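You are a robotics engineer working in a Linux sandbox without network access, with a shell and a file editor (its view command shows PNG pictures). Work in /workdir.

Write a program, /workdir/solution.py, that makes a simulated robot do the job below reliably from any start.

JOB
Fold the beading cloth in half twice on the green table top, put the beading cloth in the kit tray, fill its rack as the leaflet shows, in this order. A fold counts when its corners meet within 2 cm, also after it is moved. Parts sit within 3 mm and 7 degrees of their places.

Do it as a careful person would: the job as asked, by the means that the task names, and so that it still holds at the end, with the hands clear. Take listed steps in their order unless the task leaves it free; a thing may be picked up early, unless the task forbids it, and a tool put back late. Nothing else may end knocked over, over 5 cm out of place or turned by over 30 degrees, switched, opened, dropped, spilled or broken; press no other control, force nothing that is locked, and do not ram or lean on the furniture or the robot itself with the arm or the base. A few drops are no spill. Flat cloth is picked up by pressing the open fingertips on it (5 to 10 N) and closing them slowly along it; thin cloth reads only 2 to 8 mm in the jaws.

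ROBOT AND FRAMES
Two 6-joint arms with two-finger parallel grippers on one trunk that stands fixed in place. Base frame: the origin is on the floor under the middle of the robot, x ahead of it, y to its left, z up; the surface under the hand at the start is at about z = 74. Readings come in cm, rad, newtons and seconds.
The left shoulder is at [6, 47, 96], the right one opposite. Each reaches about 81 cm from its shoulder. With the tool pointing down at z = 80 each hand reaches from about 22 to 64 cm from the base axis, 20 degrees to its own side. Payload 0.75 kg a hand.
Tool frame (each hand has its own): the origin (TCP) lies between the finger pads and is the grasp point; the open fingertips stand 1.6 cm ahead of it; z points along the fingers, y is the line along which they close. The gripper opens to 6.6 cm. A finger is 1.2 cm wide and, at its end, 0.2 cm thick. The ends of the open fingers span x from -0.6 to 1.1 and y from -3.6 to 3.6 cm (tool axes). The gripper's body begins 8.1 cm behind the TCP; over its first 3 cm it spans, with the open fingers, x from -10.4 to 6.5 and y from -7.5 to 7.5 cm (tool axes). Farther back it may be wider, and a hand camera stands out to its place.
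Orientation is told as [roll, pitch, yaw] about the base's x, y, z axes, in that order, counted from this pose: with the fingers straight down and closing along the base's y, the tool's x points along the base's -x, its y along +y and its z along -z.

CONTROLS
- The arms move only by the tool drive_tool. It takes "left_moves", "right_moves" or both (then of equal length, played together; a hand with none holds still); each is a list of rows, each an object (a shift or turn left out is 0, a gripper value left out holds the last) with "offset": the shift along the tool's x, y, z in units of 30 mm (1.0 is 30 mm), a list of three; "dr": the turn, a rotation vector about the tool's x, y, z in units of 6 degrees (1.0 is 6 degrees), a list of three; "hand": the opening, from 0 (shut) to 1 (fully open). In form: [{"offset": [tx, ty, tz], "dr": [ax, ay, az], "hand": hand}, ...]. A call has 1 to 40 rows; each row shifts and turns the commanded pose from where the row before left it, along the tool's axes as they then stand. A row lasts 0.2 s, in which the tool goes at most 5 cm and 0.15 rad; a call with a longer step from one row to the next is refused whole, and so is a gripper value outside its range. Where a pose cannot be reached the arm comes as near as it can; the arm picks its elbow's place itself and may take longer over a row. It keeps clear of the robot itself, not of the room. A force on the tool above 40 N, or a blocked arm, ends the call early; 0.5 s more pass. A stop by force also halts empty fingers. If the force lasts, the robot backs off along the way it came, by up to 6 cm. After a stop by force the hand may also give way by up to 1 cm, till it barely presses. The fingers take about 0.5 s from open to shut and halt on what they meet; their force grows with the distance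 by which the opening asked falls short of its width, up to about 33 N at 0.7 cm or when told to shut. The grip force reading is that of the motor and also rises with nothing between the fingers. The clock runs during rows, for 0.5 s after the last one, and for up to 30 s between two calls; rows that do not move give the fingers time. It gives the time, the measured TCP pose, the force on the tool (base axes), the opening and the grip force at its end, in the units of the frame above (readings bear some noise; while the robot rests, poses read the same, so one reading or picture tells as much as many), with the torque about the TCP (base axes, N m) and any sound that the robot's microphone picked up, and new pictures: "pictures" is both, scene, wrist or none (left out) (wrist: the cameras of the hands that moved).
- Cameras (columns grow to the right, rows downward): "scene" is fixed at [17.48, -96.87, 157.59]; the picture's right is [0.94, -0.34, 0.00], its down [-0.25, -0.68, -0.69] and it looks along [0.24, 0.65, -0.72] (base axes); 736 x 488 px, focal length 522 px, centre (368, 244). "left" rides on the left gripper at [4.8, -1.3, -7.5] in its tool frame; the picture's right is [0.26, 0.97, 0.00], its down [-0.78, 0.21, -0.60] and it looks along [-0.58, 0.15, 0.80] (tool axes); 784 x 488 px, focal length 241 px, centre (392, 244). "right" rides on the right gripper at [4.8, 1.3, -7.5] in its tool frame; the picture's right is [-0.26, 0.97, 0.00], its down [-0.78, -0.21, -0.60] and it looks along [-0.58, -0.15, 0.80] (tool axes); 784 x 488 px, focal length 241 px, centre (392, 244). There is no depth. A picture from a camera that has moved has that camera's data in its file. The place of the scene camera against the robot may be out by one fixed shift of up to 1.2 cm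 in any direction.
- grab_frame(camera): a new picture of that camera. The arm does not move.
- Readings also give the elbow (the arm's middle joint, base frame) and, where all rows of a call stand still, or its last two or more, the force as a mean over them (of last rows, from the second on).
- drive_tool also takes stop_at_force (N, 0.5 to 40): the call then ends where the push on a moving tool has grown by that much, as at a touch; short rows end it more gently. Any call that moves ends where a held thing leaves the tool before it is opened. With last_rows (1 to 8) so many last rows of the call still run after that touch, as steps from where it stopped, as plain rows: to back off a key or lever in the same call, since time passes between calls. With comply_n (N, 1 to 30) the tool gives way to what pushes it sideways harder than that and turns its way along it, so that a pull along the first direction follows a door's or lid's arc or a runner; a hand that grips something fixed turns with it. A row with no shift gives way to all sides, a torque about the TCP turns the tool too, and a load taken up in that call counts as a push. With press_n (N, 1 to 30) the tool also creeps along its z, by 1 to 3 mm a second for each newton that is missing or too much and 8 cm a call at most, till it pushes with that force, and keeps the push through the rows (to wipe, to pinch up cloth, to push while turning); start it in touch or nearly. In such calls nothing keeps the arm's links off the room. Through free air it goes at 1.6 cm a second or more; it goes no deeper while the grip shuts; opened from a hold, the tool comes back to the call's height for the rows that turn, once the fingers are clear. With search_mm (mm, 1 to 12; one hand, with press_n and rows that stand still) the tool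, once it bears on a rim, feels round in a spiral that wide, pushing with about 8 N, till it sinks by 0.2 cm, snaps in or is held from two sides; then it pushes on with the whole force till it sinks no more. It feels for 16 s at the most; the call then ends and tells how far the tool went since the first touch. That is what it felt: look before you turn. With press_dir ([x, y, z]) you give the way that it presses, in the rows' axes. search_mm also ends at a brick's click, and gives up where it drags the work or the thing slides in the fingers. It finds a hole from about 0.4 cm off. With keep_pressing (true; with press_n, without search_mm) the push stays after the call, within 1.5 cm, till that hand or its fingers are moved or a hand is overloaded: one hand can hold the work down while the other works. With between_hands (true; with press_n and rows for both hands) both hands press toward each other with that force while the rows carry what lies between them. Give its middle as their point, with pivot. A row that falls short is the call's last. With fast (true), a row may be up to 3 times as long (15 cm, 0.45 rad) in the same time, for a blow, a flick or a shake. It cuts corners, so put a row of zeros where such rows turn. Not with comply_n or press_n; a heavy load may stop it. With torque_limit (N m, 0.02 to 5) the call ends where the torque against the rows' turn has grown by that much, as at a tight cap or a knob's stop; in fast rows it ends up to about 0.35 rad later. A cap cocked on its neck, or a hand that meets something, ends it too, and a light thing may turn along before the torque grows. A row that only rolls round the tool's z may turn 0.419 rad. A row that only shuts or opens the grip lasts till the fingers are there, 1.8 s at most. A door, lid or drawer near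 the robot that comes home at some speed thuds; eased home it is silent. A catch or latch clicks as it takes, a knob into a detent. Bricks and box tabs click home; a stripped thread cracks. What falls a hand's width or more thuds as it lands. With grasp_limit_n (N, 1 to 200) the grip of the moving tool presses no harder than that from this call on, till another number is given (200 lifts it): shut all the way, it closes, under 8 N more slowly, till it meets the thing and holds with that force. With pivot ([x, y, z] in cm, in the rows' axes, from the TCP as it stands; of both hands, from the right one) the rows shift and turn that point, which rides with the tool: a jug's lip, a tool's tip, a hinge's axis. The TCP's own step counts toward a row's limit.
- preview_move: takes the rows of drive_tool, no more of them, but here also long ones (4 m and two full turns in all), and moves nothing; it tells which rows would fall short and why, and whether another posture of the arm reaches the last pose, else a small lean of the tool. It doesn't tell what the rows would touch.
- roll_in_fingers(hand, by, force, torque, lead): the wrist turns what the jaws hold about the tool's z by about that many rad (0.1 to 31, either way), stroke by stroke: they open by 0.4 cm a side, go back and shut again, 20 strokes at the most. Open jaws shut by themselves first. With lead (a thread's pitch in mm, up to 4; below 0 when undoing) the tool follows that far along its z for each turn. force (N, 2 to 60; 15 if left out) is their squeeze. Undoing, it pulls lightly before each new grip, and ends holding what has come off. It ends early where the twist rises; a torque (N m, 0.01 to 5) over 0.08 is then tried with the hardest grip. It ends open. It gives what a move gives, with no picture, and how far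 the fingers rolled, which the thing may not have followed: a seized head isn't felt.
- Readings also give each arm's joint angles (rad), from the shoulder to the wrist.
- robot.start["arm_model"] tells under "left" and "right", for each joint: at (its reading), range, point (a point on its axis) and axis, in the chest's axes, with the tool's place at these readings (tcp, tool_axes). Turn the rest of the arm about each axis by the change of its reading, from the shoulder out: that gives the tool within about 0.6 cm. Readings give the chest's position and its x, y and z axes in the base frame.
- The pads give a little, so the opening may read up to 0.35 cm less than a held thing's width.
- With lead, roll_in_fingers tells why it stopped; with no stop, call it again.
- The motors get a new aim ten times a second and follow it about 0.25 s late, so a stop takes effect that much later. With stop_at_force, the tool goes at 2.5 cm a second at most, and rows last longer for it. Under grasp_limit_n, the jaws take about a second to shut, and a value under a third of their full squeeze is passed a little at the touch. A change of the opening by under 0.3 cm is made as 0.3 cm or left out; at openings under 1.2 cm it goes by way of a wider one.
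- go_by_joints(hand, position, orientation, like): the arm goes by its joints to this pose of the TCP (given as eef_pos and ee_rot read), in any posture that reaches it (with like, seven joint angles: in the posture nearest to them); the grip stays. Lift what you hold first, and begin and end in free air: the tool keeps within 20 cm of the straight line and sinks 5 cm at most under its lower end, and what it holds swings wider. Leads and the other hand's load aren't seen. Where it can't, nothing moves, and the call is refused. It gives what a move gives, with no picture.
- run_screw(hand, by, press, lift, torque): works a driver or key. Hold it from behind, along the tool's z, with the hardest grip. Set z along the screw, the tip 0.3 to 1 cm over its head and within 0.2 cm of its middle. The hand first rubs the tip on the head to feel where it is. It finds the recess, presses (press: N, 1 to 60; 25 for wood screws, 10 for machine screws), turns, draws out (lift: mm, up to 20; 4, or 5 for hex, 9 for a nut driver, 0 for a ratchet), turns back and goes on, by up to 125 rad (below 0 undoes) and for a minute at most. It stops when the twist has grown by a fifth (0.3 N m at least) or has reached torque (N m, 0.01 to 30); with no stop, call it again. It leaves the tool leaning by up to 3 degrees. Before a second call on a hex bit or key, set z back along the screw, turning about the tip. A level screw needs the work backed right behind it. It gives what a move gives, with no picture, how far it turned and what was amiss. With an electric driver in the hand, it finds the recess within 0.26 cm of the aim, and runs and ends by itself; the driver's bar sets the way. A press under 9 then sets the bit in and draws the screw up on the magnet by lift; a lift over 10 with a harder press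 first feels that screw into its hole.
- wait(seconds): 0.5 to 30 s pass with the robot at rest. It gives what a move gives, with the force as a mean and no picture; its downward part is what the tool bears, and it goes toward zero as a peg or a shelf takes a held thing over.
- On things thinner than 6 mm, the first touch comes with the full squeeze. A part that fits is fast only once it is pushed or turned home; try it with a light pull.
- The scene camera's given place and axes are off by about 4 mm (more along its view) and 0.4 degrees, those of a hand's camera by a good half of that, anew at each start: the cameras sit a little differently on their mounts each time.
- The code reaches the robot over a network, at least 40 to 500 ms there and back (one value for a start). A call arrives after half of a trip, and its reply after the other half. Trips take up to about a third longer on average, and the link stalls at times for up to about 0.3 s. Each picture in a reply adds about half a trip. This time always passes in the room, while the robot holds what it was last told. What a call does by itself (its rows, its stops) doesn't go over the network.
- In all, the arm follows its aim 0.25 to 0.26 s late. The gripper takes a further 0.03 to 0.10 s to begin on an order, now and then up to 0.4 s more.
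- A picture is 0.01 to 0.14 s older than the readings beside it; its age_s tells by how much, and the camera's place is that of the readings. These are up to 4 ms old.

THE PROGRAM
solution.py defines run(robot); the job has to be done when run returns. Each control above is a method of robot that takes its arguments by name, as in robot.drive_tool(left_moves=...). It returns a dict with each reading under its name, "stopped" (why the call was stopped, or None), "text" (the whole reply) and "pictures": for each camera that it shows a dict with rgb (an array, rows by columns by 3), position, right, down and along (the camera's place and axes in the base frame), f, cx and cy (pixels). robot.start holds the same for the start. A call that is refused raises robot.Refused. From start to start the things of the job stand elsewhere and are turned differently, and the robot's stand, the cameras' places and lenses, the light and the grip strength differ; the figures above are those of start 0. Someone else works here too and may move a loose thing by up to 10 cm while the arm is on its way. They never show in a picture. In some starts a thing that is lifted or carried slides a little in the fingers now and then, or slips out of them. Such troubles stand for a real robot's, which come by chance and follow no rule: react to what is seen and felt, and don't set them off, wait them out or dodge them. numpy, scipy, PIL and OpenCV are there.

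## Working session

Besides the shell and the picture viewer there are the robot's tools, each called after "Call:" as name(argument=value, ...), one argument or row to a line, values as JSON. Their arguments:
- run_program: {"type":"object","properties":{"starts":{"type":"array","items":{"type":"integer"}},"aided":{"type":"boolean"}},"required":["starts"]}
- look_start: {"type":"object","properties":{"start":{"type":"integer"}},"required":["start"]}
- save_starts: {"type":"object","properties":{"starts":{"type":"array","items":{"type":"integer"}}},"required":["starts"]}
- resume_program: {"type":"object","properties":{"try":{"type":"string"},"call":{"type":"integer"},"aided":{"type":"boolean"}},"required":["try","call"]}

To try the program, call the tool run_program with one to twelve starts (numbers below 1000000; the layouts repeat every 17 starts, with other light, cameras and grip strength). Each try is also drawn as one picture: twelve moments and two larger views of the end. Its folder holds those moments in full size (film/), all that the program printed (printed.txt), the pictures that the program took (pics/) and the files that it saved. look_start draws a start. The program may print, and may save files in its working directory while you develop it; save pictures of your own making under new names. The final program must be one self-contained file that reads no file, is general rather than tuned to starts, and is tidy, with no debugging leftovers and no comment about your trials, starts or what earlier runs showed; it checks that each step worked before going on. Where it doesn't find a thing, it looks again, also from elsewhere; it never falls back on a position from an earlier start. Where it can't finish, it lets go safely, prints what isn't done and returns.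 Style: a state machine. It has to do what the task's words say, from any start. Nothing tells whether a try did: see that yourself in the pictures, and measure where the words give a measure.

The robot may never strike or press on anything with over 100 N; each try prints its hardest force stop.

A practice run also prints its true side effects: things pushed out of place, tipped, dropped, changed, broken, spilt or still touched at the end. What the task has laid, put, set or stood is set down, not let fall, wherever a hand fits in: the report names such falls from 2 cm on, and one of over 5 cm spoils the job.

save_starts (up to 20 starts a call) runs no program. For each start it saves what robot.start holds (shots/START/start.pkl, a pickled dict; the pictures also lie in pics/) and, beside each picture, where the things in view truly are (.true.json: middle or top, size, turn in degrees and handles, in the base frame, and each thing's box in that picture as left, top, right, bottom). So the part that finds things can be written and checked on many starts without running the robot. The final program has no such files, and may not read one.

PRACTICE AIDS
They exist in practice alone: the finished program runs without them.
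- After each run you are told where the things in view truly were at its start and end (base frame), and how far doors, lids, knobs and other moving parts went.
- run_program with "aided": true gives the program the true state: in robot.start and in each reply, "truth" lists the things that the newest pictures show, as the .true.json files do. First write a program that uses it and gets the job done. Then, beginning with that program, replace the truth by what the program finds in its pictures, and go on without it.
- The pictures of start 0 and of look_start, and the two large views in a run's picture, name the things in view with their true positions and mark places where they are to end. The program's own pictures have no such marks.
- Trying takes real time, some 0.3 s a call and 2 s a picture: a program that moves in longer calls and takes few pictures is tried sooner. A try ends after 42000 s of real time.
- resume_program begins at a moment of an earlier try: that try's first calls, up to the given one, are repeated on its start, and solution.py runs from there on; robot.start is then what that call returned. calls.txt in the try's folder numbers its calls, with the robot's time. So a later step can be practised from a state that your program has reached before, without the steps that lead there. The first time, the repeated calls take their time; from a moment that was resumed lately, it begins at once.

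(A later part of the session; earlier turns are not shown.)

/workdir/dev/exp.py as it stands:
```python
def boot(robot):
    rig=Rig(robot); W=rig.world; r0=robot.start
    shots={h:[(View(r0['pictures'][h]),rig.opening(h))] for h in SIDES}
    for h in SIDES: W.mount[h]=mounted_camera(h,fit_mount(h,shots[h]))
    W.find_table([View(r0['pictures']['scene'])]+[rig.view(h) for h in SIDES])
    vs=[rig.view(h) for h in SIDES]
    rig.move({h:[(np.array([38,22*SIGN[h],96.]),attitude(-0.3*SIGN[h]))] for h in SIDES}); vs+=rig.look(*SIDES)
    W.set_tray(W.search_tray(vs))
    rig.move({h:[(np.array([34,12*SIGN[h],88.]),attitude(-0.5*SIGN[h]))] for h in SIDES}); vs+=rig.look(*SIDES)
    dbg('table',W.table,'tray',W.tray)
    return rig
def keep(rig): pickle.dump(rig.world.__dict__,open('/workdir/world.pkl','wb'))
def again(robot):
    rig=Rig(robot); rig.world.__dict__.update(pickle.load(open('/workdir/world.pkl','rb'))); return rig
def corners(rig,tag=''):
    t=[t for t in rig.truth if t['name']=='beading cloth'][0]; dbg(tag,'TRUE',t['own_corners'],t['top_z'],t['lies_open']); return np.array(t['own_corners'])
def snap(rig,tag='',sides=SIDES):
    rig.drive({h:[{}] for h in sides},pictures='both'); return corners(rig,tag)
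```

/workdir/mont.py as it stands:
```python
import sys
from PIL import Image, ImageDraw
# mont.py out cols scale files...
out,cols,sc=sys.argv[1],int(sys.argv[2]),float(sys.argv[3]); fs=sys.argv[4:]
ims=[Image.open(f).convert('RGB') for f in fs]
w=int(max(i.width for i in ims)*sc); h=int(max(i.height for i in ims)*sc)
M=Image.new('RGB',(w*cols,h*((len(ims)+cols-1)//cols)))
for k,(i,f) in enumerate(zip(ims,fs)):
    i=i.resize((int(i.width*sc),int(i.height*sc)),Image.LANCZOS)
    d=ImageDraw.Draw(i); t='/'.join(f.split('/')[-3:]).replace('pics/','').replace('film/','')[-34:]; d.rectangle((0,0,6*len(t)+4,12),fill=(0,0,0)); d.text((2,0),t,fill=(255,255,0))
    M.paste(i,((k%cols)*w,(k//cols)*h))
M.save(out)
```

Call:
run_program(
  starts=[0],
  aided=true,
)

```text
start 0: the program ran to its end; ended at 39 s after 21 calls; force stops 0; side effects: none; picture: runs/006_start0/film.png
truly, at the start (base frame, cm): beading cloth middle [44.0, -3.5, 74.1], its own corners [[25.8, 11.6, 74.1], [28.9, -20.6, 74.1], [61.1, -18.0, 74.1], [58.0, 14.2, 74.1]], 100% lying open; green table top top [54.5, -2.0, 74.0], turned -90.0 degrees; kit tray top [50.0, -35.5, 74.5], turned -90.0 degrees; sample tube middle [43.9, 29.5, 77.2], turned -24.0 degrees; sample tube middle [60.3, 28.6, 77.2], turned 61.0 degrees; sample tube middle [33.1, 22.4, 77.2], turned 148.0 degrees; needle case middle [43.4, 19.3, 77.2], turned -96.0 degrees; thread bobbin middle [27.0, 18.9, 75.1], turned 99.0 degrees; thread bobbin middle [48.9, 23.3, 75.1], turned 152.0 degrees; beeswax cake middle [55.8, 21.7, 75.7], turned -166.0 degrees; kit tray middle [46.0, -35.5, 77.5], turned -90.0 degrees
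truly, at the end (base frame, cm): beading cloth middle [36.3, -5.9, 74.5], its own corners [[27.6, 11.2, 74.1], [30.3, -21.1, 74.1], [28.7, -18.9, 74.8], [51.0, -3.5, 74.1]], 53% lying open; green table top top [54.5, -2.0, 74.0], turned -90.0 degrees; kit tray top [50.0, -35.5, 74.5], turned -90.0 degrees; sample tube middle [43.9, 29.5, 77.2], turned -24.0 degrees; sample tube middle [60.3, 28.6, 77.2], turned 61.0 degrees; sample tube middle [33.1, 22.4, 77.2], turned 148.0 degrees; needle case middle [43.4, 19.3, 77.2], turned -96.0 degrees; thread bobbin middle [27.0, 18.9, 75.1], turned 99.0 degrees; thread bobbin middle [48.9, 23.3, 75.1], turned 152.0 degrees; beeswax cake middle [55.8, 21.7, 75.7], turned -166.0 degrees; kit tray middle [46.0, -35.5, 77.5], turned -90.0 degrees
```

```bash
cd /workdir; cut -c1-230 runs/006_start0/log.txt; cd runs/006_start0/pics; python3 /workdir/mont.py /workdir/v/a.png 4 0.5 $(ls *.png | tail -19)
```

```text
     view left (82, 82, 85) 0 [-0.21  0.02  0.2 ] [-1.39  2.87  2.77]
     view right (108, 109, 139) 0 [-0.61  0.12  0.  ] [2.55 3.01 1.35]
  [1] t2.3 n5 l [38.23 22.1  95.66] F[7.3, -6.1, 1.4] o6.59 g0.0 r [ 38.01 -21.75  96.46] F[2.3, 2.7, 2.0] o6.59 g0.2  
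  [2] t3.1 n1 l [38.21 22.13 95.63] F[6.4, -5.7, 0.1] o6.59 g0.1 r [ 38.02 -21.76  96.41] F[2.1, 2.0, 3.1] o6.59 g0.0 {'pictures': 'wrist'} 
     view left (60, 60, 63) 0 [ 0.   -0.04  0.12] [-0.19  0.12  0.15]
     view right (44, 44, 62) 0 [ 0.   -0.09 -0.15] [-0.08 -0.17  0.24]
tray score (np.float32(2212.3013), array([ 29.23, -35.44,  -0.01]))
  [3] t5.8 n4 l [33.83 12.41 88.68] F[-4.1, 6.8, -0.3] o6.59 g0.1 r [ 33.54 -12.75  87.57] F[-5.0, -7.0, 0.0] o6.59 g0.0  
  [4] t6.7 n1 l [33.86 12.36 88.67] F[-5.0, 6.9, -0.5] o6.59 g0.0 r [ 33.6  -12.65  87.46] F[-5.1, -7.6, -0.3] o6.59 g0.1 {'pictures': 'wrist'} 
     view left (54, 54, 80) 0 [-0.2   0.08  0.06] [-0.23 -0.17 -0.12]
     view right (84, 86, 99) 4 [-0.18 -0.13  0.1 ] [ 0.17  0.08 -0.11]
table [54.34 -2.47 -0.01] tray [ 29.52 -35.36  -0.02]
 TRUE [[25.8, 11.6, 74.1], [28.9, -20.6, 74.1], [61.1, -18.0, 74.1], [58.0, 14.2, 74.1]] 74.3 1.0
left lean 18.0
right lean 16.0
  [5] t9.9 n11 l [56.21  9.89 77.51] F[-0.5, -0.2, 2.5] o4.49 g0.0 r [ 59.38 -14.24  78.13] F[2.0, 0.6, 2.8] o4.49 g0.0  
     settle {'l': (array([ 0.05,  0.91, -0.54]), array([0.37, 0.04, 0.33])), 'r': (array([-0.49, -0.68, -1.14]), array([-0.7 ,  0.06, -0.09]))}
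  [6] t11.4 n4 l [56.39 11.36 76.07] F[8.7, -5.8, -1.4] o4.49 g0.1 r [ 58.65 -14.92  76.21] F[-1.6, -0.2, 0.5] o4.49 g0.1  
     settle {'l': (array([-0.14, -0.56,  0.9 ]), array([-0.39, -0.5 , -0.39])), 'r': (array([0.24, 0.  , 0.78]), array([ 0.48, -0.31,  0.04]))}
  [7] t12.9 n4 l [55.94 10.97 76.58] F[0.3, -1.1, -1.7] o4.49 g0.2 r [ 58.44 -15.05  76.25] F[0.0, 0.7, -0.4] o4.49 g0.0  
     settle {'l': (array([ 0.32, -0.17,  0.39]), array([-0.33, -0.61,  0.21])), 'r': (array([0.45, 0.13, 0.74]), array([ 0.46, -0.72,  0.24]))}
  [8] t14.5 n4 l [56.33 10.88 77.05] F[-4.9, 4.6, 0.1] o4.49 g0.0 r [ 58.91 -14.89  77.08] F[-10.1, -5.8, -0.2] o4.49 g0.2  
     settle {}
  [9] t16.4 n6 l [56.56 10.62 76.  ] F[-11.5, 9.5, 4.4] o4.49 g0.3 {'press_n': 6, 'press_dir': [0.3090169943749474, 4.858089344167172e-18, 0.9510565162951536], 'pictures': 'wrist'} 
  [10] t19.5 n12 l [57.64  8.89 75.91] F[-10.1, 10.4, 7.9] o0.0 g1.7 {'press_n': 6, 'press_dir': [0.3090169943749474, 4.858089344167172e-18, 0.9510565162951536], 'pictures': 'wrist'} 
  [11] t21.5 n6 r [ 59.2  -14.76  76.09] F[-13.3, -9.2, 3.8] o4.49 g0.1 {'press_n': 6, 'press_dir': [0.2756373558169991, -1.5105701860131036e-18, 0.961261695938319], 'pictures': 'wrist'} 
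  [12] t24.7 n12 r [ 60.37 -13.45  76.05] F[-11.6, -10.0, 8.5] o0.22 g32.6 {'press_n': 6, 'press_dir': [0.2756373558169991, -1.5105701860131036e-18, 0.961261695938319], 'pictures': 'wrist'} 
  [13] t25.7 n1 l [57.59  8.78 75.89] F[-7.9, 7.2, 7.5] o0.0 g1.2 r [ 60.37 -13.43  76.05] F[-10.2, -10.0, 8.3] o0.22 g33.1 {'pictures': 'both'} 
pinched TRUE [[27.6, 11.2, 74.1], [30.8, -21.1, 74.1], [62.1, -15.0, 74.1], [59.4, 9.8, 74.1]] 76.5 0.94
  [14] t28.7 n10 l [42.38  7.38 85.82] F[8.7, -9.2, -1.0] o0.0 g0.0 r [ 45.13 -14.14  86.04] F[8.8, 8.0, -2.7] o0.22 g33.1  
  [15] t29.6 n1 l [42.34  7.43 85.79] F[8.1, -10.0, -2.1] o0.0 g0.0 r [ 45.09 -14.17  85.98] F[8.9, 7.5, -2.0] o0.22 g33.2 {'pictures': 'both'} 
top TRUE [[27.4, 11.2, 74.1], [30.4, -21.0, 74.1], [46.3, -14.7, 82.5], [57.4, 3.8, 74.1]] 85.9 0.68
  [16] t32.6 n10 l [28.63  6.02 78.81] F[0.9, -1.6, 2.4] o0.0 g0.0 r [ 31.6  -15.61  78.68] F[1.2, 0.6, 2.0] o0.22 g32.8  
  [17] t33.5 n1 l [28.61  6.01 78.78] F[0.7, -1.0, 2.6] o0.0 g0.0 r [ 31.58 -15.63  78.64] F[1.2, 0.6, 2.3] o0.22 g33.1 {'pictures': 'both'} 
down TRUE [[27.6, 11.2, 74.1], [30.3, -21.1, 74.1], [32.4, -16.0, 75.1], [51.2, -3.9, 74.1]] 78.7 0.52
  [18] t35.3 n2 l [28.57  6.   78.7 ] F[0.0, -1.2, 2.8] o4.54 g0.0 r [ 31.49 -15.62  78.59] F[0.0, 0.5, 2.3] o4.47 g0.2  
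  [19] t36.2 n1 l [28.56  6.02 78.69] F[0.6, -0.3, 2.3] o4.54 g0.0 r [ 31.48 -15.63  78.58] F[0.7, 1.2, 2.9] o4.47 g0.0 {'pictures': 'both'} 
open TRUE [[27.6, 11.2, 74.1], [30.3, -21.1, 74.1], [28.7, -18.9, 74.8], [51.0, -3.5, 74.1]] 77.3 0.53
  [20] t38.0 n4 l [26.7   6.49 89.21] F[1.1, 0.7, -3.6] o6.59 g0.1 r [ 29.31 -16.33  89.48] F[-0.3, -0.6, -3.8] o6.57 g0.1  
  [21] t38.8 n1 l [26.68  6.51 89.26] F[1.0, 1.0, -4.1] o6.59 g0.1 r [ 29.31 -16.32  89.53] F[0.5, -0.4, -4.3] o6.57 g0.2 {'pictures': 'both'} 
up TRUE [[27.6, 11.2, 74.1], [30.3, -21.1, 74.1], [28.7, -18.9, 74.8], [51.0, -3.5, 74.1]] 77.3 0.53
```

View /workdir/v/a.png

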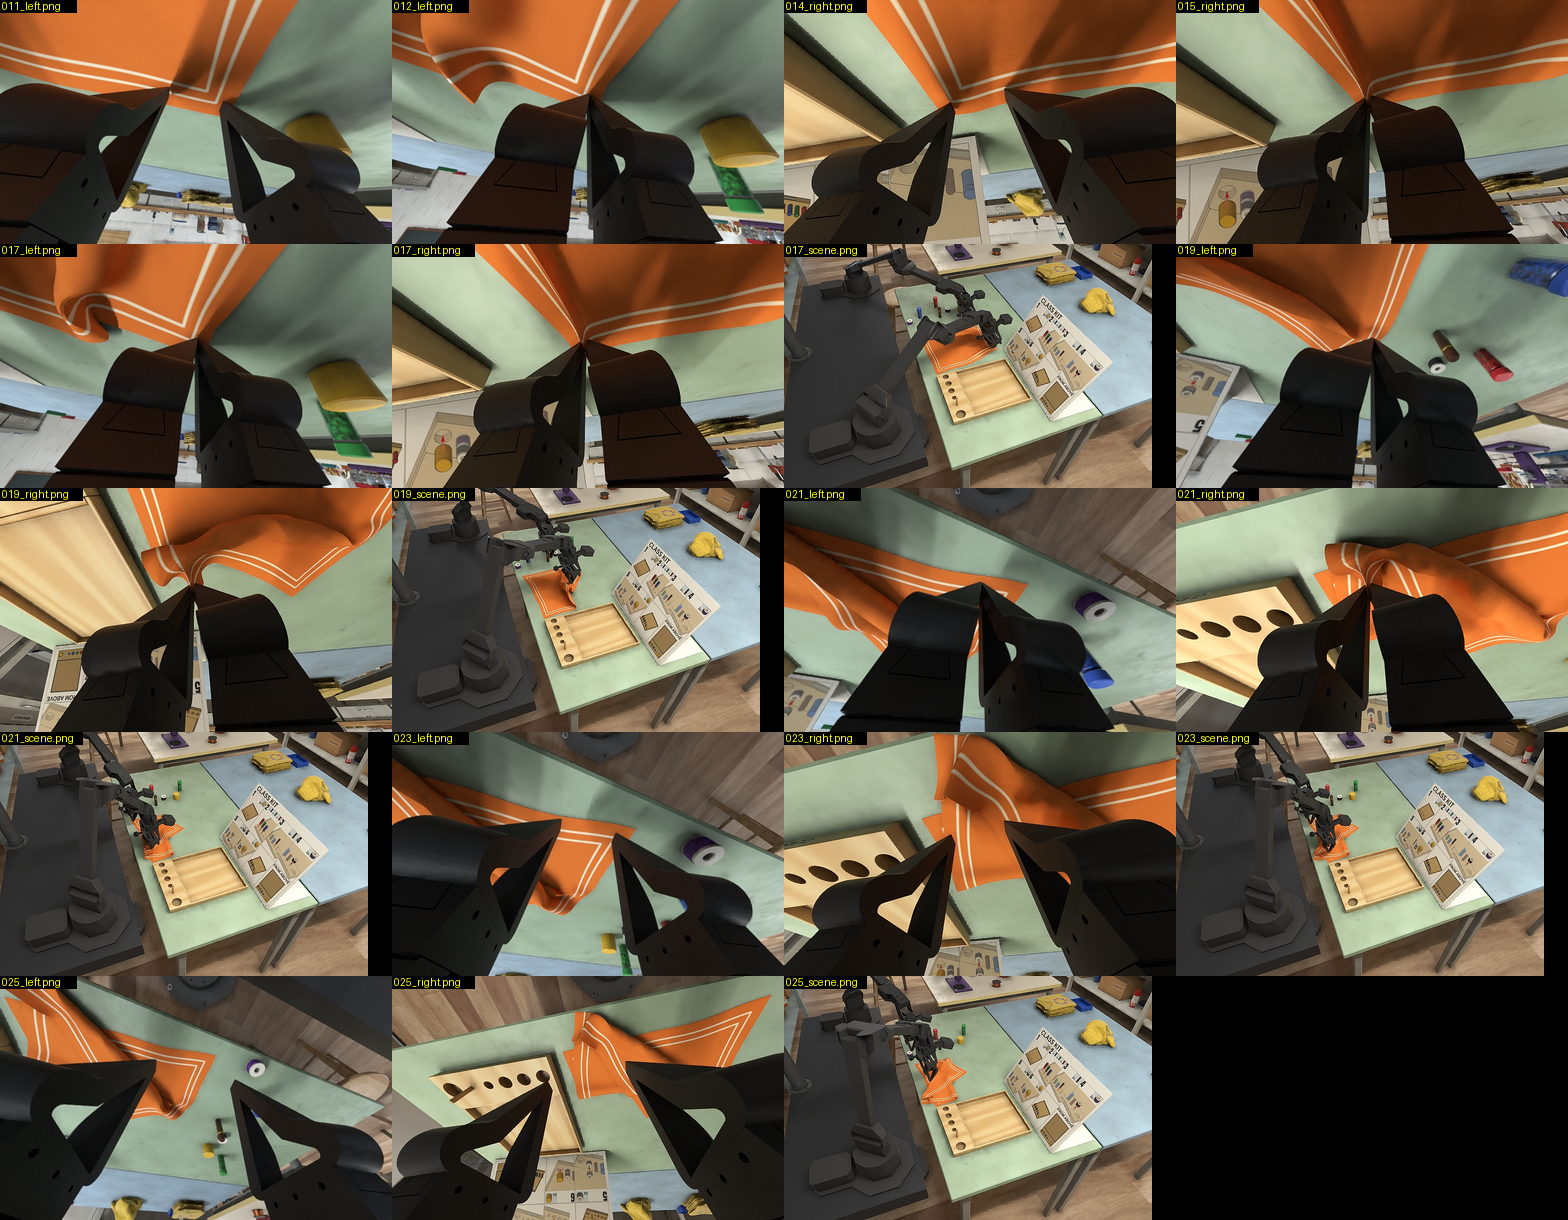

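```bash
cd /workdir && ls && cat build.py && wc -l src/* dev/* && cat src/a_base.py
```

```text
F.pkl
build.py
dev
e1.py
mont.py
pics
poses.pkl
runs
shots
solution.py
src
start0
t1.py
t2.py
t3.py
t4.py
t5.py
t6.py
t7.py
tab.py
v
world.pkl
#!/usr/bin/env python3
import glob,sys,re
src=''.join(open(f).read() for f in sorted(glob.glob('/workdir/src/*.py')))
if sys.argv[1:]==['final']:
    src=''.join(l for l in src.splitlines(True) if not l.rstrip().endswith('#DBG'))
    src=re.sub(r'\n{4,}','\n\n\n',src).rstrip()+'\n'
elif sys.argv[1:]:
    src+='\n'+open('/workdir/dev/exp.py').read()+'\n'+open(sys.argv[1]).read()
compile(src,'solution.py','exec'); open('/workdir/solution.py','w').write(src)
    162 src/a_base.py
    129 src/b_view.py
    217 src/c_world.py
    127 src/d_rig.py
      0 dev/__pycache__
     18 dev/exp.py
     60 dev/lib.py
     24 dev/load.py
     30 dev/vis.py
    767 totalwc: dev/__pycache__: Is a directory
```

```bash
cd /workdir && cat src/b_view.py src/c_world.py
```

```text
# ----------------------------------------------------------------- pictures

def sample(image, uv):
    """Bilinear samples of an image at an array of pixel positions."""
    uv = np.asarray(uv, np.float32)
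    flat = uv.reshape(uv.shape[0], -1, 2)
    out = cv2.remap(image, flat[..., 0], flat[..., 1], cv2.INTER_LINEAR, borderMode=cv2.BORDER_REPLICATE)
    return out.reshape(uv.shape[:-1] + image.shape[2:])


def scan(image, uv, normal, reach):
    """Find the steepest rise of an image along each normal, within reach pixels.

    For a colour image it is the steepest change.  Returns offsets and strengths.
    """
    reach = np.broadcast_to(reach, len(uv))[:, None]
    far = np.ceil(reach.max()) + 1.5
    s = np.arange(-far, far + 0.1, 0.5)
    along = normal[:, None, ::-1] * [-1, 1]
    line = uv[:, None] + normal[:, None] * s[None, :, None]
    profile = sum(sample(image, line + k * along) for k in (-1, 0, 1)) / 3
    rise, s = profile[:, 4:] - profile[:, :-4], s[2:-2]
    if rise.ndim == 3:
        rise = norm(rise)
    best = np.argmax(rise * (1 - 0.4 * (s / reach) ** 2) * (abs(s) <= reach), axis=1).clip(1, len(s) - 2)
    a, b, c = (rise[np.arange(len(uv)), best + k] for k in (-1, 0, 1))
    shift = np.clip(0.5 * (a - c) / np.minimum(a - 2 * b + c, -1e-6), -1, 1)
    return s[best] + 0.5 * shift, b * ((b >= a) & (b >= c))


class View:
    """A picture with its camera's pose and its colours measured against the table's green."""

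    def __init__(self, picture, green=(-0.085, -0.2)):
        self.lens = np.array([picture["f"], picture["cx"] - 0.5, picture["cy"] - 0.5])
        self.centre = np.array(picture["position"], float)
        self.axes = np.array([picture["right"], picture["down"], picture["along"]], float).T
        self.rgb = cv2.GaussianBlur(picture["rgb"].astype(np.float32), (0, 0), 0.7)
        log = np.log(self.rgb + 10)
        red, blue = log[..., 0] - log[..., 1], log[..., 2] - log[..., 1]
        for width in (0.1, 0.05):
            table = (abs(red - green[0]) < 0.7 * width) & (abs(blue - green[1]) < width) & (self.rgb[..., 1] > 70)
            if table.sum() > 3000:
                green = (float(np.median(red[table])), float(np.median(blue[table])))
        self.green = green
        self.level = float(np.median(self.rgb[..., 1][table])) if table.sum() > 3000 else 170.0
        self.red, self.blue, self.light = red - green[0], blue - green[1], log.mean(axis=2)
        self.tint = np.minimum(np.hypot(self.red, 0.7 * self.blue), 0.2)
        self.blind = np.zeros(red.shape, np.uint8)

    def pixel(self, points):
        return project(points, self.centre, self.axes, self.lens)

    def on_plane(self, uv, z):
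        """Where the rays of these pixels meet the level plane at height z."""
        uv = np.asarray(uv, float)
        ray = np.concatenate([(uv - self.lens[1:]) / self.lens[0], np.ones(uv.shape[:-1] + (1,))], -1) @ self.axes.T
        return self.centre + ray * (z - self.centre[2]) / np.minimum(ray[..., 2:], -1e-3)

    def open_at(self, uv):
        """Which pixels lie in the picture and clear of the fingers."""
        u, v = np.round(uv[..., 0]).astype(int), np.round(uv[..., 1]).astype(int)
        rows, columns = self.blind.shape
        inside = (u > 2) & (u < columns - 3) & (v > 2) & (v < rows - 3)
        return inside & (self.blind[v.clip(0, rows - 1), u.clip(0, columns - 1)] == 0)

    def sees(self, points):
        return self.open_at(self.pixel(points)) & ((points - self.centre) @ self.axes[:, 2] > 1.5)

    def edge_normals(self, points, tangents):
        """Pixels of edge points and the normals to their left in the picture."""
        uv = self.pixel(points)
        along = unit(self.pixel(points + 0.01 * tangents) - uv)
        return uv, along[:, ::-1] * [1, -1]

    def from_above(self, image, grid):
        """An image resampled at a grid of points, and where the grid is in sight."""
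        return sample(image.astype(np.float32), self.pixel(grid)), self.sees(grid)

    def is_table(self):
        return (self.tint < 0.075) & (self.rgb[..., 1] > 0.25 * self.level)

    def is_cloth(self):
        return (self.red > 0.36) & (self.blue < -0.2) & (self.red - self.blue > 0.75) & (self.red + self.blue < 0.55)

    def is_wood(self):
        return (self.red > 0.085) & (self.red < 0.4) & (self.blue < 0.08) & (self.rgb[..., 1] > 0.4 * self.level)


def level_grid(low, high, cell, z):
    """Points of a level grid, rows along x and columns along y."""
    x, y = np.meshgrid(np.arange(low[0], high[0], cell), np.arange(low[1], high[1], cell), indexing="ij")
    return np.stack([x, y, np.full(x.shape, z)], axis=-1)


def place_finger(points, opening, sign):
    return (points + [0.0, opening / 2, 0.0]) * [1.0, sign, 1.0]


def mounted_camera(side, error):
    """A hand camera's place and axes in the tool frame, given the error of its mount."""
    mirror = np.array([1.0, -SIGN[side], 1.0])
    axes = mirror[:, None] * CAMERA_AXES * [mirror[1], 1.0, 1.0]
    return CAMERA_AT * mirror + error[:3], turn(error[3:]) @ Rotation.from_matrix(axes).as_matrix()


def fit_mount(side, shots):
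    """The error of a camera's mount, from the finger edges in (view, opening) pairs."""
    error = np.zeros(6)
    precision = np.diag(np.array([0.2, 0.2, 0.2, 0.003, 0.003, 0.003]) ** -2.0)
    for reach in (14, 9, 5, 3, 2):
        found = []
        for view, opening in shots:
            view.centre, view.axes = mounted_camera(side, error)
            for sign in (1, -1):
                edges = place_finger(FINGER_EDGES, opening, sign)
                for a, b in (*edges, edges[:, 0]):
                    points, tangents = segment(a, b, int(3 + 4 * norm(b - a)))
                    uv, normal = view.edge_normals(points, tangents)
                    normal *= np.sign(normal[0] @ (uv[0] - view.pixel(edges.mean(axis=(0, 1)))))
                    offset, strength = scan(np.log(view.rgb.mean(axis=2) + 40), uv, normal, reach)
                    found.append(np.hstack([points, uv + normal * offset[:, None], normal])[strength > 0.15])
        points, uv, normal = np.split(np.vstack(found), [3, 5], axis=1)
        error, _ = robust_fit(
            lambda e: ((project(points, *mounted_camera(side, e), shots[0][0].lens) - uv) * normal).sum(axis=1),
            error, np.zeros(6), precision, reach / 4)
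    return error


# -------------------------------------------------------------- calibration

class World:
    """Kalman filter over both arms' errors and the poses of the table and the tray."""

    ARM_SPREAD = np.array([0.045] * 6 + [0.008] * 4 + [0.4] * 3 + [0.25] * 9)
    PLAY = np.array([0.12, 0.12, 0.1, 0.004, 0.004, 0.004])  # what no model of the arm foretells

    def __init__(self):
        n = len(self.ARM_SPREAD)
        self.slots = {"left": slice(0, n), "right": slice(n, 2 * n)}
        self.state = np.zeros(2 * n + 6)
        self.spread = np.diag(np.r_[self.ARM_SPREAD, self.ARM_SPREAD, 4.0, 4.0, 0.06, 1.0, 1.0, 0.04] ** 2)
        self.mount = {side: mounted_camera(side, np.zeros(6)) for side in SIDES}
        self.table_found = self.tray_found = False
        self.filled = set()
        for side in SIDES:  # the TCP is known to be read nearly right
            A = np.zeros((3, len(self.state)))
            A[:, self.slots[side]] = self.error_terms(side, np.array([40.0, 20.0 * SIGN[side], 85.0]), attitude(0))[:3]
            gain = self.spread @ A.T @ np.linalg.inv(A @ self.spread @ A.T + 0.5 ** 2 * np.eye(3))
            self.spread -= gain @ A @ self.spread

    @property
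    def table(self):
        return self.state[-6:-3]

    @property
    def tray(self):
        return self.state[-3:]

    @staticmethod
    def error_terms(side, p, R):
        """How joint offsets, sag and a smooth position error shift and turn the tool."""
        axes, places = arm_joints(side, p, R)
        joints = np.vstack([np.cross(axes, p - places).T, axes.T])
        weight = p - 10 * R[:, 2] - 4 * R[:, 0]
        load = (np.cross(weight - places, -UP) * axes).sum(axis=1) / [1, 45, 30, 5, 5, 1]
        where = (p - [40.0, 20.0 * SIGN[side], 85.0]) / 20
        field = np.kron(np.r_[1.0, where], np.eye(3))
        return np.hstack([joints, (joints * load)[:, 1:5], np.vstack([field, 0 * field])])

    def error(self, side, p, R):
        return self.error_terms(side, p, R) @ self.state[self.slots[side]]

    def true_pose(self, side, p, R):
        e = self.error(side, p, R)
        return p + e[:3], turn(e[3:]) @ R

    def read_pose(self, side, p, R):
        """The reading at which the tool truly has this pose."""
        q, Q = p, R
        for _ in range(2):
            e = self.error(side, q, Q)
            q, Q = p - e[:3], turn(-e[3:]) @ R
        return q, Q

    def camera(self, side, p, R):
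        centre, axes = self.mount[side]
        return p + R @ centre, R @ axes

    def on_table(self, points, margin=0.0):
        return (abs(into_frame(self.table, points)[..., :2]) < TABLE_HALF - margin).all(axis=-1)

    def in_tray(self, points, margin=0.0):
        local = into_frame(self.tray, points)
        return (abs(local[..., 0] - TRAY_LENGTH / 2) < TRAY_LENGTH / 2 + margin) & (abs(local[..., 1]) < TRAY_HALF + margin)

    def set_tray(self, pose):
        self.state[-3:] = pose
        self.spread[-3:, :] = self.spread[:, -3:] = 0.0
        self.spread[-3:, -3:] = np.diag([0.5, 0.5, 0.025]) ** 2
        self.tray_found = True

    def edges(self, view):
        """Known edges as (kind, points, tangents) in their own frames, outside to the left."""
        (x, y), z = TABLE_HALF, TABLE_Z - 0.1
        eye = into_frame(self.table, view.centre)
        out = [("table", *segment((-x, y, z), (x, y, z), 50)), ("table", *segment((x, -y, z), (-x, -y, z), 50)),
               ("seam", *segment((x, y, z), (x, -y, z), 80))]
        if eye[0] > -x:
            out.append(("table", *segment((-x, -y, z), (-x, y, z), 120)))
        if self.tray_found:
            eye, w = into_frame(self.tray, view.centre), TRAY_HALF
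            near = RACK_Z if eye[0] > 0 else TABLE_Z
            out.append(("tray", *segment((0, -w, near), (0, w, near), 30)))
            for s in (1, -1):
                if s * eye[1] < w:
                    for a, b, top in ((0, RACK_DEPTH, RACK_Z), (RACK_DEPTH + 1, TRAY_LENGTH, RIM_Z)):
                        out.append(("tray", *segment(*[(a, s * w, top), (b, s * w, top)][::s], int(b - a))))
            for name, (y, radius) in HOLES.items():
                if name not in self.filled:
                    points, tangents = circle(np.array([RACK_X, y, RACK_Z]), radius)
                    out.append(("hole", points, -tangents))
        return out

    def locate(self, side, view, p, R, learn=True):
        """Fit the true tool pose of a picture to the known edges; view.tool gets it."""
        A = np.zeros((12, len(self.state)))
        A[:6, self.slots[side]] = self.error_terms(side, p, R)
        A[6:, -6:] = np.eye(6)
        mean = A @ self.state
        prior = A @ self.spread @ A.T + np.diag(np.r_[self.PLAY, np.zeros(6)] ** 2)
        precision = np.linalg.inv(prior)

        def pixels(z, points, on_tray):
            placed = np.where(on_tray[:, None], from_frame(z[9:], points), from_frame(z[6:9], points))
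            return project(placed, *self.camera(side, p + z[:3], turn(z[3:6]) @ R), view.lens)

        def settle(z):
            view.tool = (p + z[:3], turn(z[3:6]) @ R)
            view.centre, view.axes = self.camera(side, *view.tool)

        z, spread, information = mean, prior, np.zeros((12, 12))
        settle(z)
        edges = self.edges(view)
        kinds = np.concatenate([[kind] * len(points) for kind, points, _ in edges])
        points, tangents = (np.vstack([edge[k] for edge in edges]) for k in (1, 2))
        on_tray = (kinds == "tray") | (kinds == "hole")
        view.rack_fit = 0
        for least in (4.0, 4.0, 3.0, 2.5, 2.0):
            uv = pixels(z, points, on_tray)
            normal = unit(pixels(z, points + 0.01 * tangents, on_tray) - uv)[:, ::-1] * [1, -1]
            J = np.array([((pixels(z + d, points, on_tray) - uv) * normal).sum(axis=1) for d in np.eye(12) * 1e-5]).T / 1e-5
            reach = least + 3 * np.sqrt(((J @ spread) * J).sum(axis=1))
            placed = np.where(on_tray[:, None], from_frame(z[9:], points), from_frame(z[6:9], points))
            span = view.lens[0] / norm(placed - view.centre)
            usable = view.sees(placed) & (reach < np.where(kinds == "hole", 1.3 * span, np.where(on_tray, 45, 150)))
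            found, hit = self.find_edges(view, kinds, uv, normal, np.minimum(reach, 70), usable)
            if hit.sum() < 12:
                break
            scale = np.maximum(reach[hit] / 4, 0.7)
            for shrink in (2.0, 1.0, 0.5):
                z, information = robust_fit(
                    lambda x: ((pixels(x, points[hit], on_tray[hit]) - found[hit]) * normal[hit]).sum(axis=1),
                    z, mean, precision, np.maximum(scale * shrink, 0.7), rounds=2)
            information *= 0.25  # neighbouring edge points share their errors
            spread = np.linalg.inv(precision + 0.3 * information)
            settle(z)
            close = hit & (abs(((pixels(z, points, on_tray) - found) * normal).sum(axis=1)) < 1.2)
            view.rack_fit = int((close & (kinds == "hole")).sum())
            view.rack_due = int((usable & (kinds == "hole")).sum())
            view.fit = (int(close.sum()), int(hit.sum()), int(usable.sum()), found[close], found[hit & ~close])  #DBG
        view.z, view.info, view.surprise = z, information, z - mean  #DBG
        if learn:
            gain = self.spread @ A.T @ precision
            self.state = self.state + gain @ (z - mean)
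            self.spread = self.spread - gain @ (prior - np.linalg.inv(precision + information)) @ gain.T

    @staticmethod
    def find_edges(view, kinds, uv, normal, reach, usable):
        """Search across each edge for the change of colour that belongs to its kind."""
        found, hit = uv.copy(), np.zeros(len(uv), bool)
        looks = {"table": (view.tint, 0.035), "seam": (view.blue.clip(0, 0.3), 0.045),
                 "tray": (-view.red.clip(0, 0.25), 0.04), "hole": (view.light, 0.15)}
        table, cloth = view.is_table().astype(np.float32), view.is_cloth().astype(np.float32)
        for kind, (image, least) in looks.items():
            i = np.flatnonzero(usable & (kinds == kind))
            if len(i) == 0:
                continue
            offset, strength = scan(image, uv[i], normal[i], reach[i])
            found[i] = uv[i] + normal[i] * offset[:, None]
            inner, outer = found[i] - 4 * normal[i], found[i] + 4 * normal[i]
            good = (strength > least) & view.open_at(inner) & view.open_at(outer)
            good &= (sample(cloth, inner) < 0.5) | (kind == "hole")
            if kind == "table":
                good &= (sample(table, inner) > 0.5) & (sample(table, outer) < 0.5) & (sample(cloth, outer) < 0.5)
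            elif kind == "seam":
                good &= (sample(table, inner) > 0.5) & (sample(view.blue, outer) > 0.12) & (sample(view.red, outer) < 0.04)
            elif kind == "tray":
                good &= sample(view.red, outer) < 0.07
            else:
                good &= sample(view.is_wood().astype(np.float32), outer) + (sample(view.rgb[..., 1], outer) > 240) > 0.5
            hit[i] = good
        return found, hit

    def find_table(self, views):
        """Lay the table's rectangle over the green that the pictures show."""
        cell = 1.0
        grid = level_grid((-30, -130), (150, 130), cell, TABLE_Z)
        votes = np.zeros(grid.shape[:2], np.float32)
        for view in views:
            green, seen = view.from_above(view.is_table(), grid)
            dark, _ = view.from_above((view.rgb.max(axis=2) < 0.35 * view.level) | view.is_cloth(), grid)
            votes += seen * (green - 0.4 * (1 - green) * (1 - dark))
        size = np.round(2 * TABLE_HALF / cell).astype(int)
        score = cv2.boxFilter(votes, -1, (int(size[1]), int(size[0])), normalize=False, borderType=cv2.BORDER_CONSTANT)
        if score.max() < 400:
            return False
        best = score > score.max() - 10
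        self.state[-6:-3] = np.r_[grid[best].mean(axis=0)[:2], 0.0]
        self.table_found = True
        return True

    def search_tray(self, views):
        """The pose at which the tray's outline best covers the wood on the table, or None."""
        cell, best = 0.4, (0.0, None)
        local = level_grid((-3, -TRAY_HALF - 3), (TRAY_LENGTH + 3, TRAY_HALF + 3), cell, RIM_Z)
        inside = (abs(local[..., 0] - TRAY_LENGTH / 2) < TRAY_LENGTH / 2) & (abs(local[..., 1]) < TRAY_HALF)
        template = np.where(inside, 1.0, -1.5).astype(np.float32)
        for y, radius in HOLES.values():
            template[np.hypot(local[..., 0] - RACK_X, local[..., 1] - y) < radius] = -3.0
        for yaw in self.table[2] + np.radians(np.arange(-24, 25, 2)):
            grid = from_frame((*self.table[:2], yaw), level_grid((-40, -68), (40, 68), cell, RIM_Z))
            votes = np.zeros(grid.shape[:2], np.float32)
            for view in views:
                wood = view.is_wood() & (view.rgb[..., 0] > 0.8 * view.level)
                vote, seen = view.from_above(wood.astype(np.float32) - view.is_table(), grid)
                votes += vote * seen * self.on_table(grid)
            score = cv2.matchTemplate(votes / len(views), template, cv2.TM_CCORR)
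            i, j = np.unravel_index(score.argmax(), score.shape)
            if score[i, j] > best[0]:
                origin = grid[i, j] - turn(UP * yaw) @ local[0, 0]
                best = (score[i, j], np.array([origin[0], origin[1], yaw]))
        dbg("tray score", best)  #DBG
        return best[1] if best[0] * cell ** 2 > 150 else None
```

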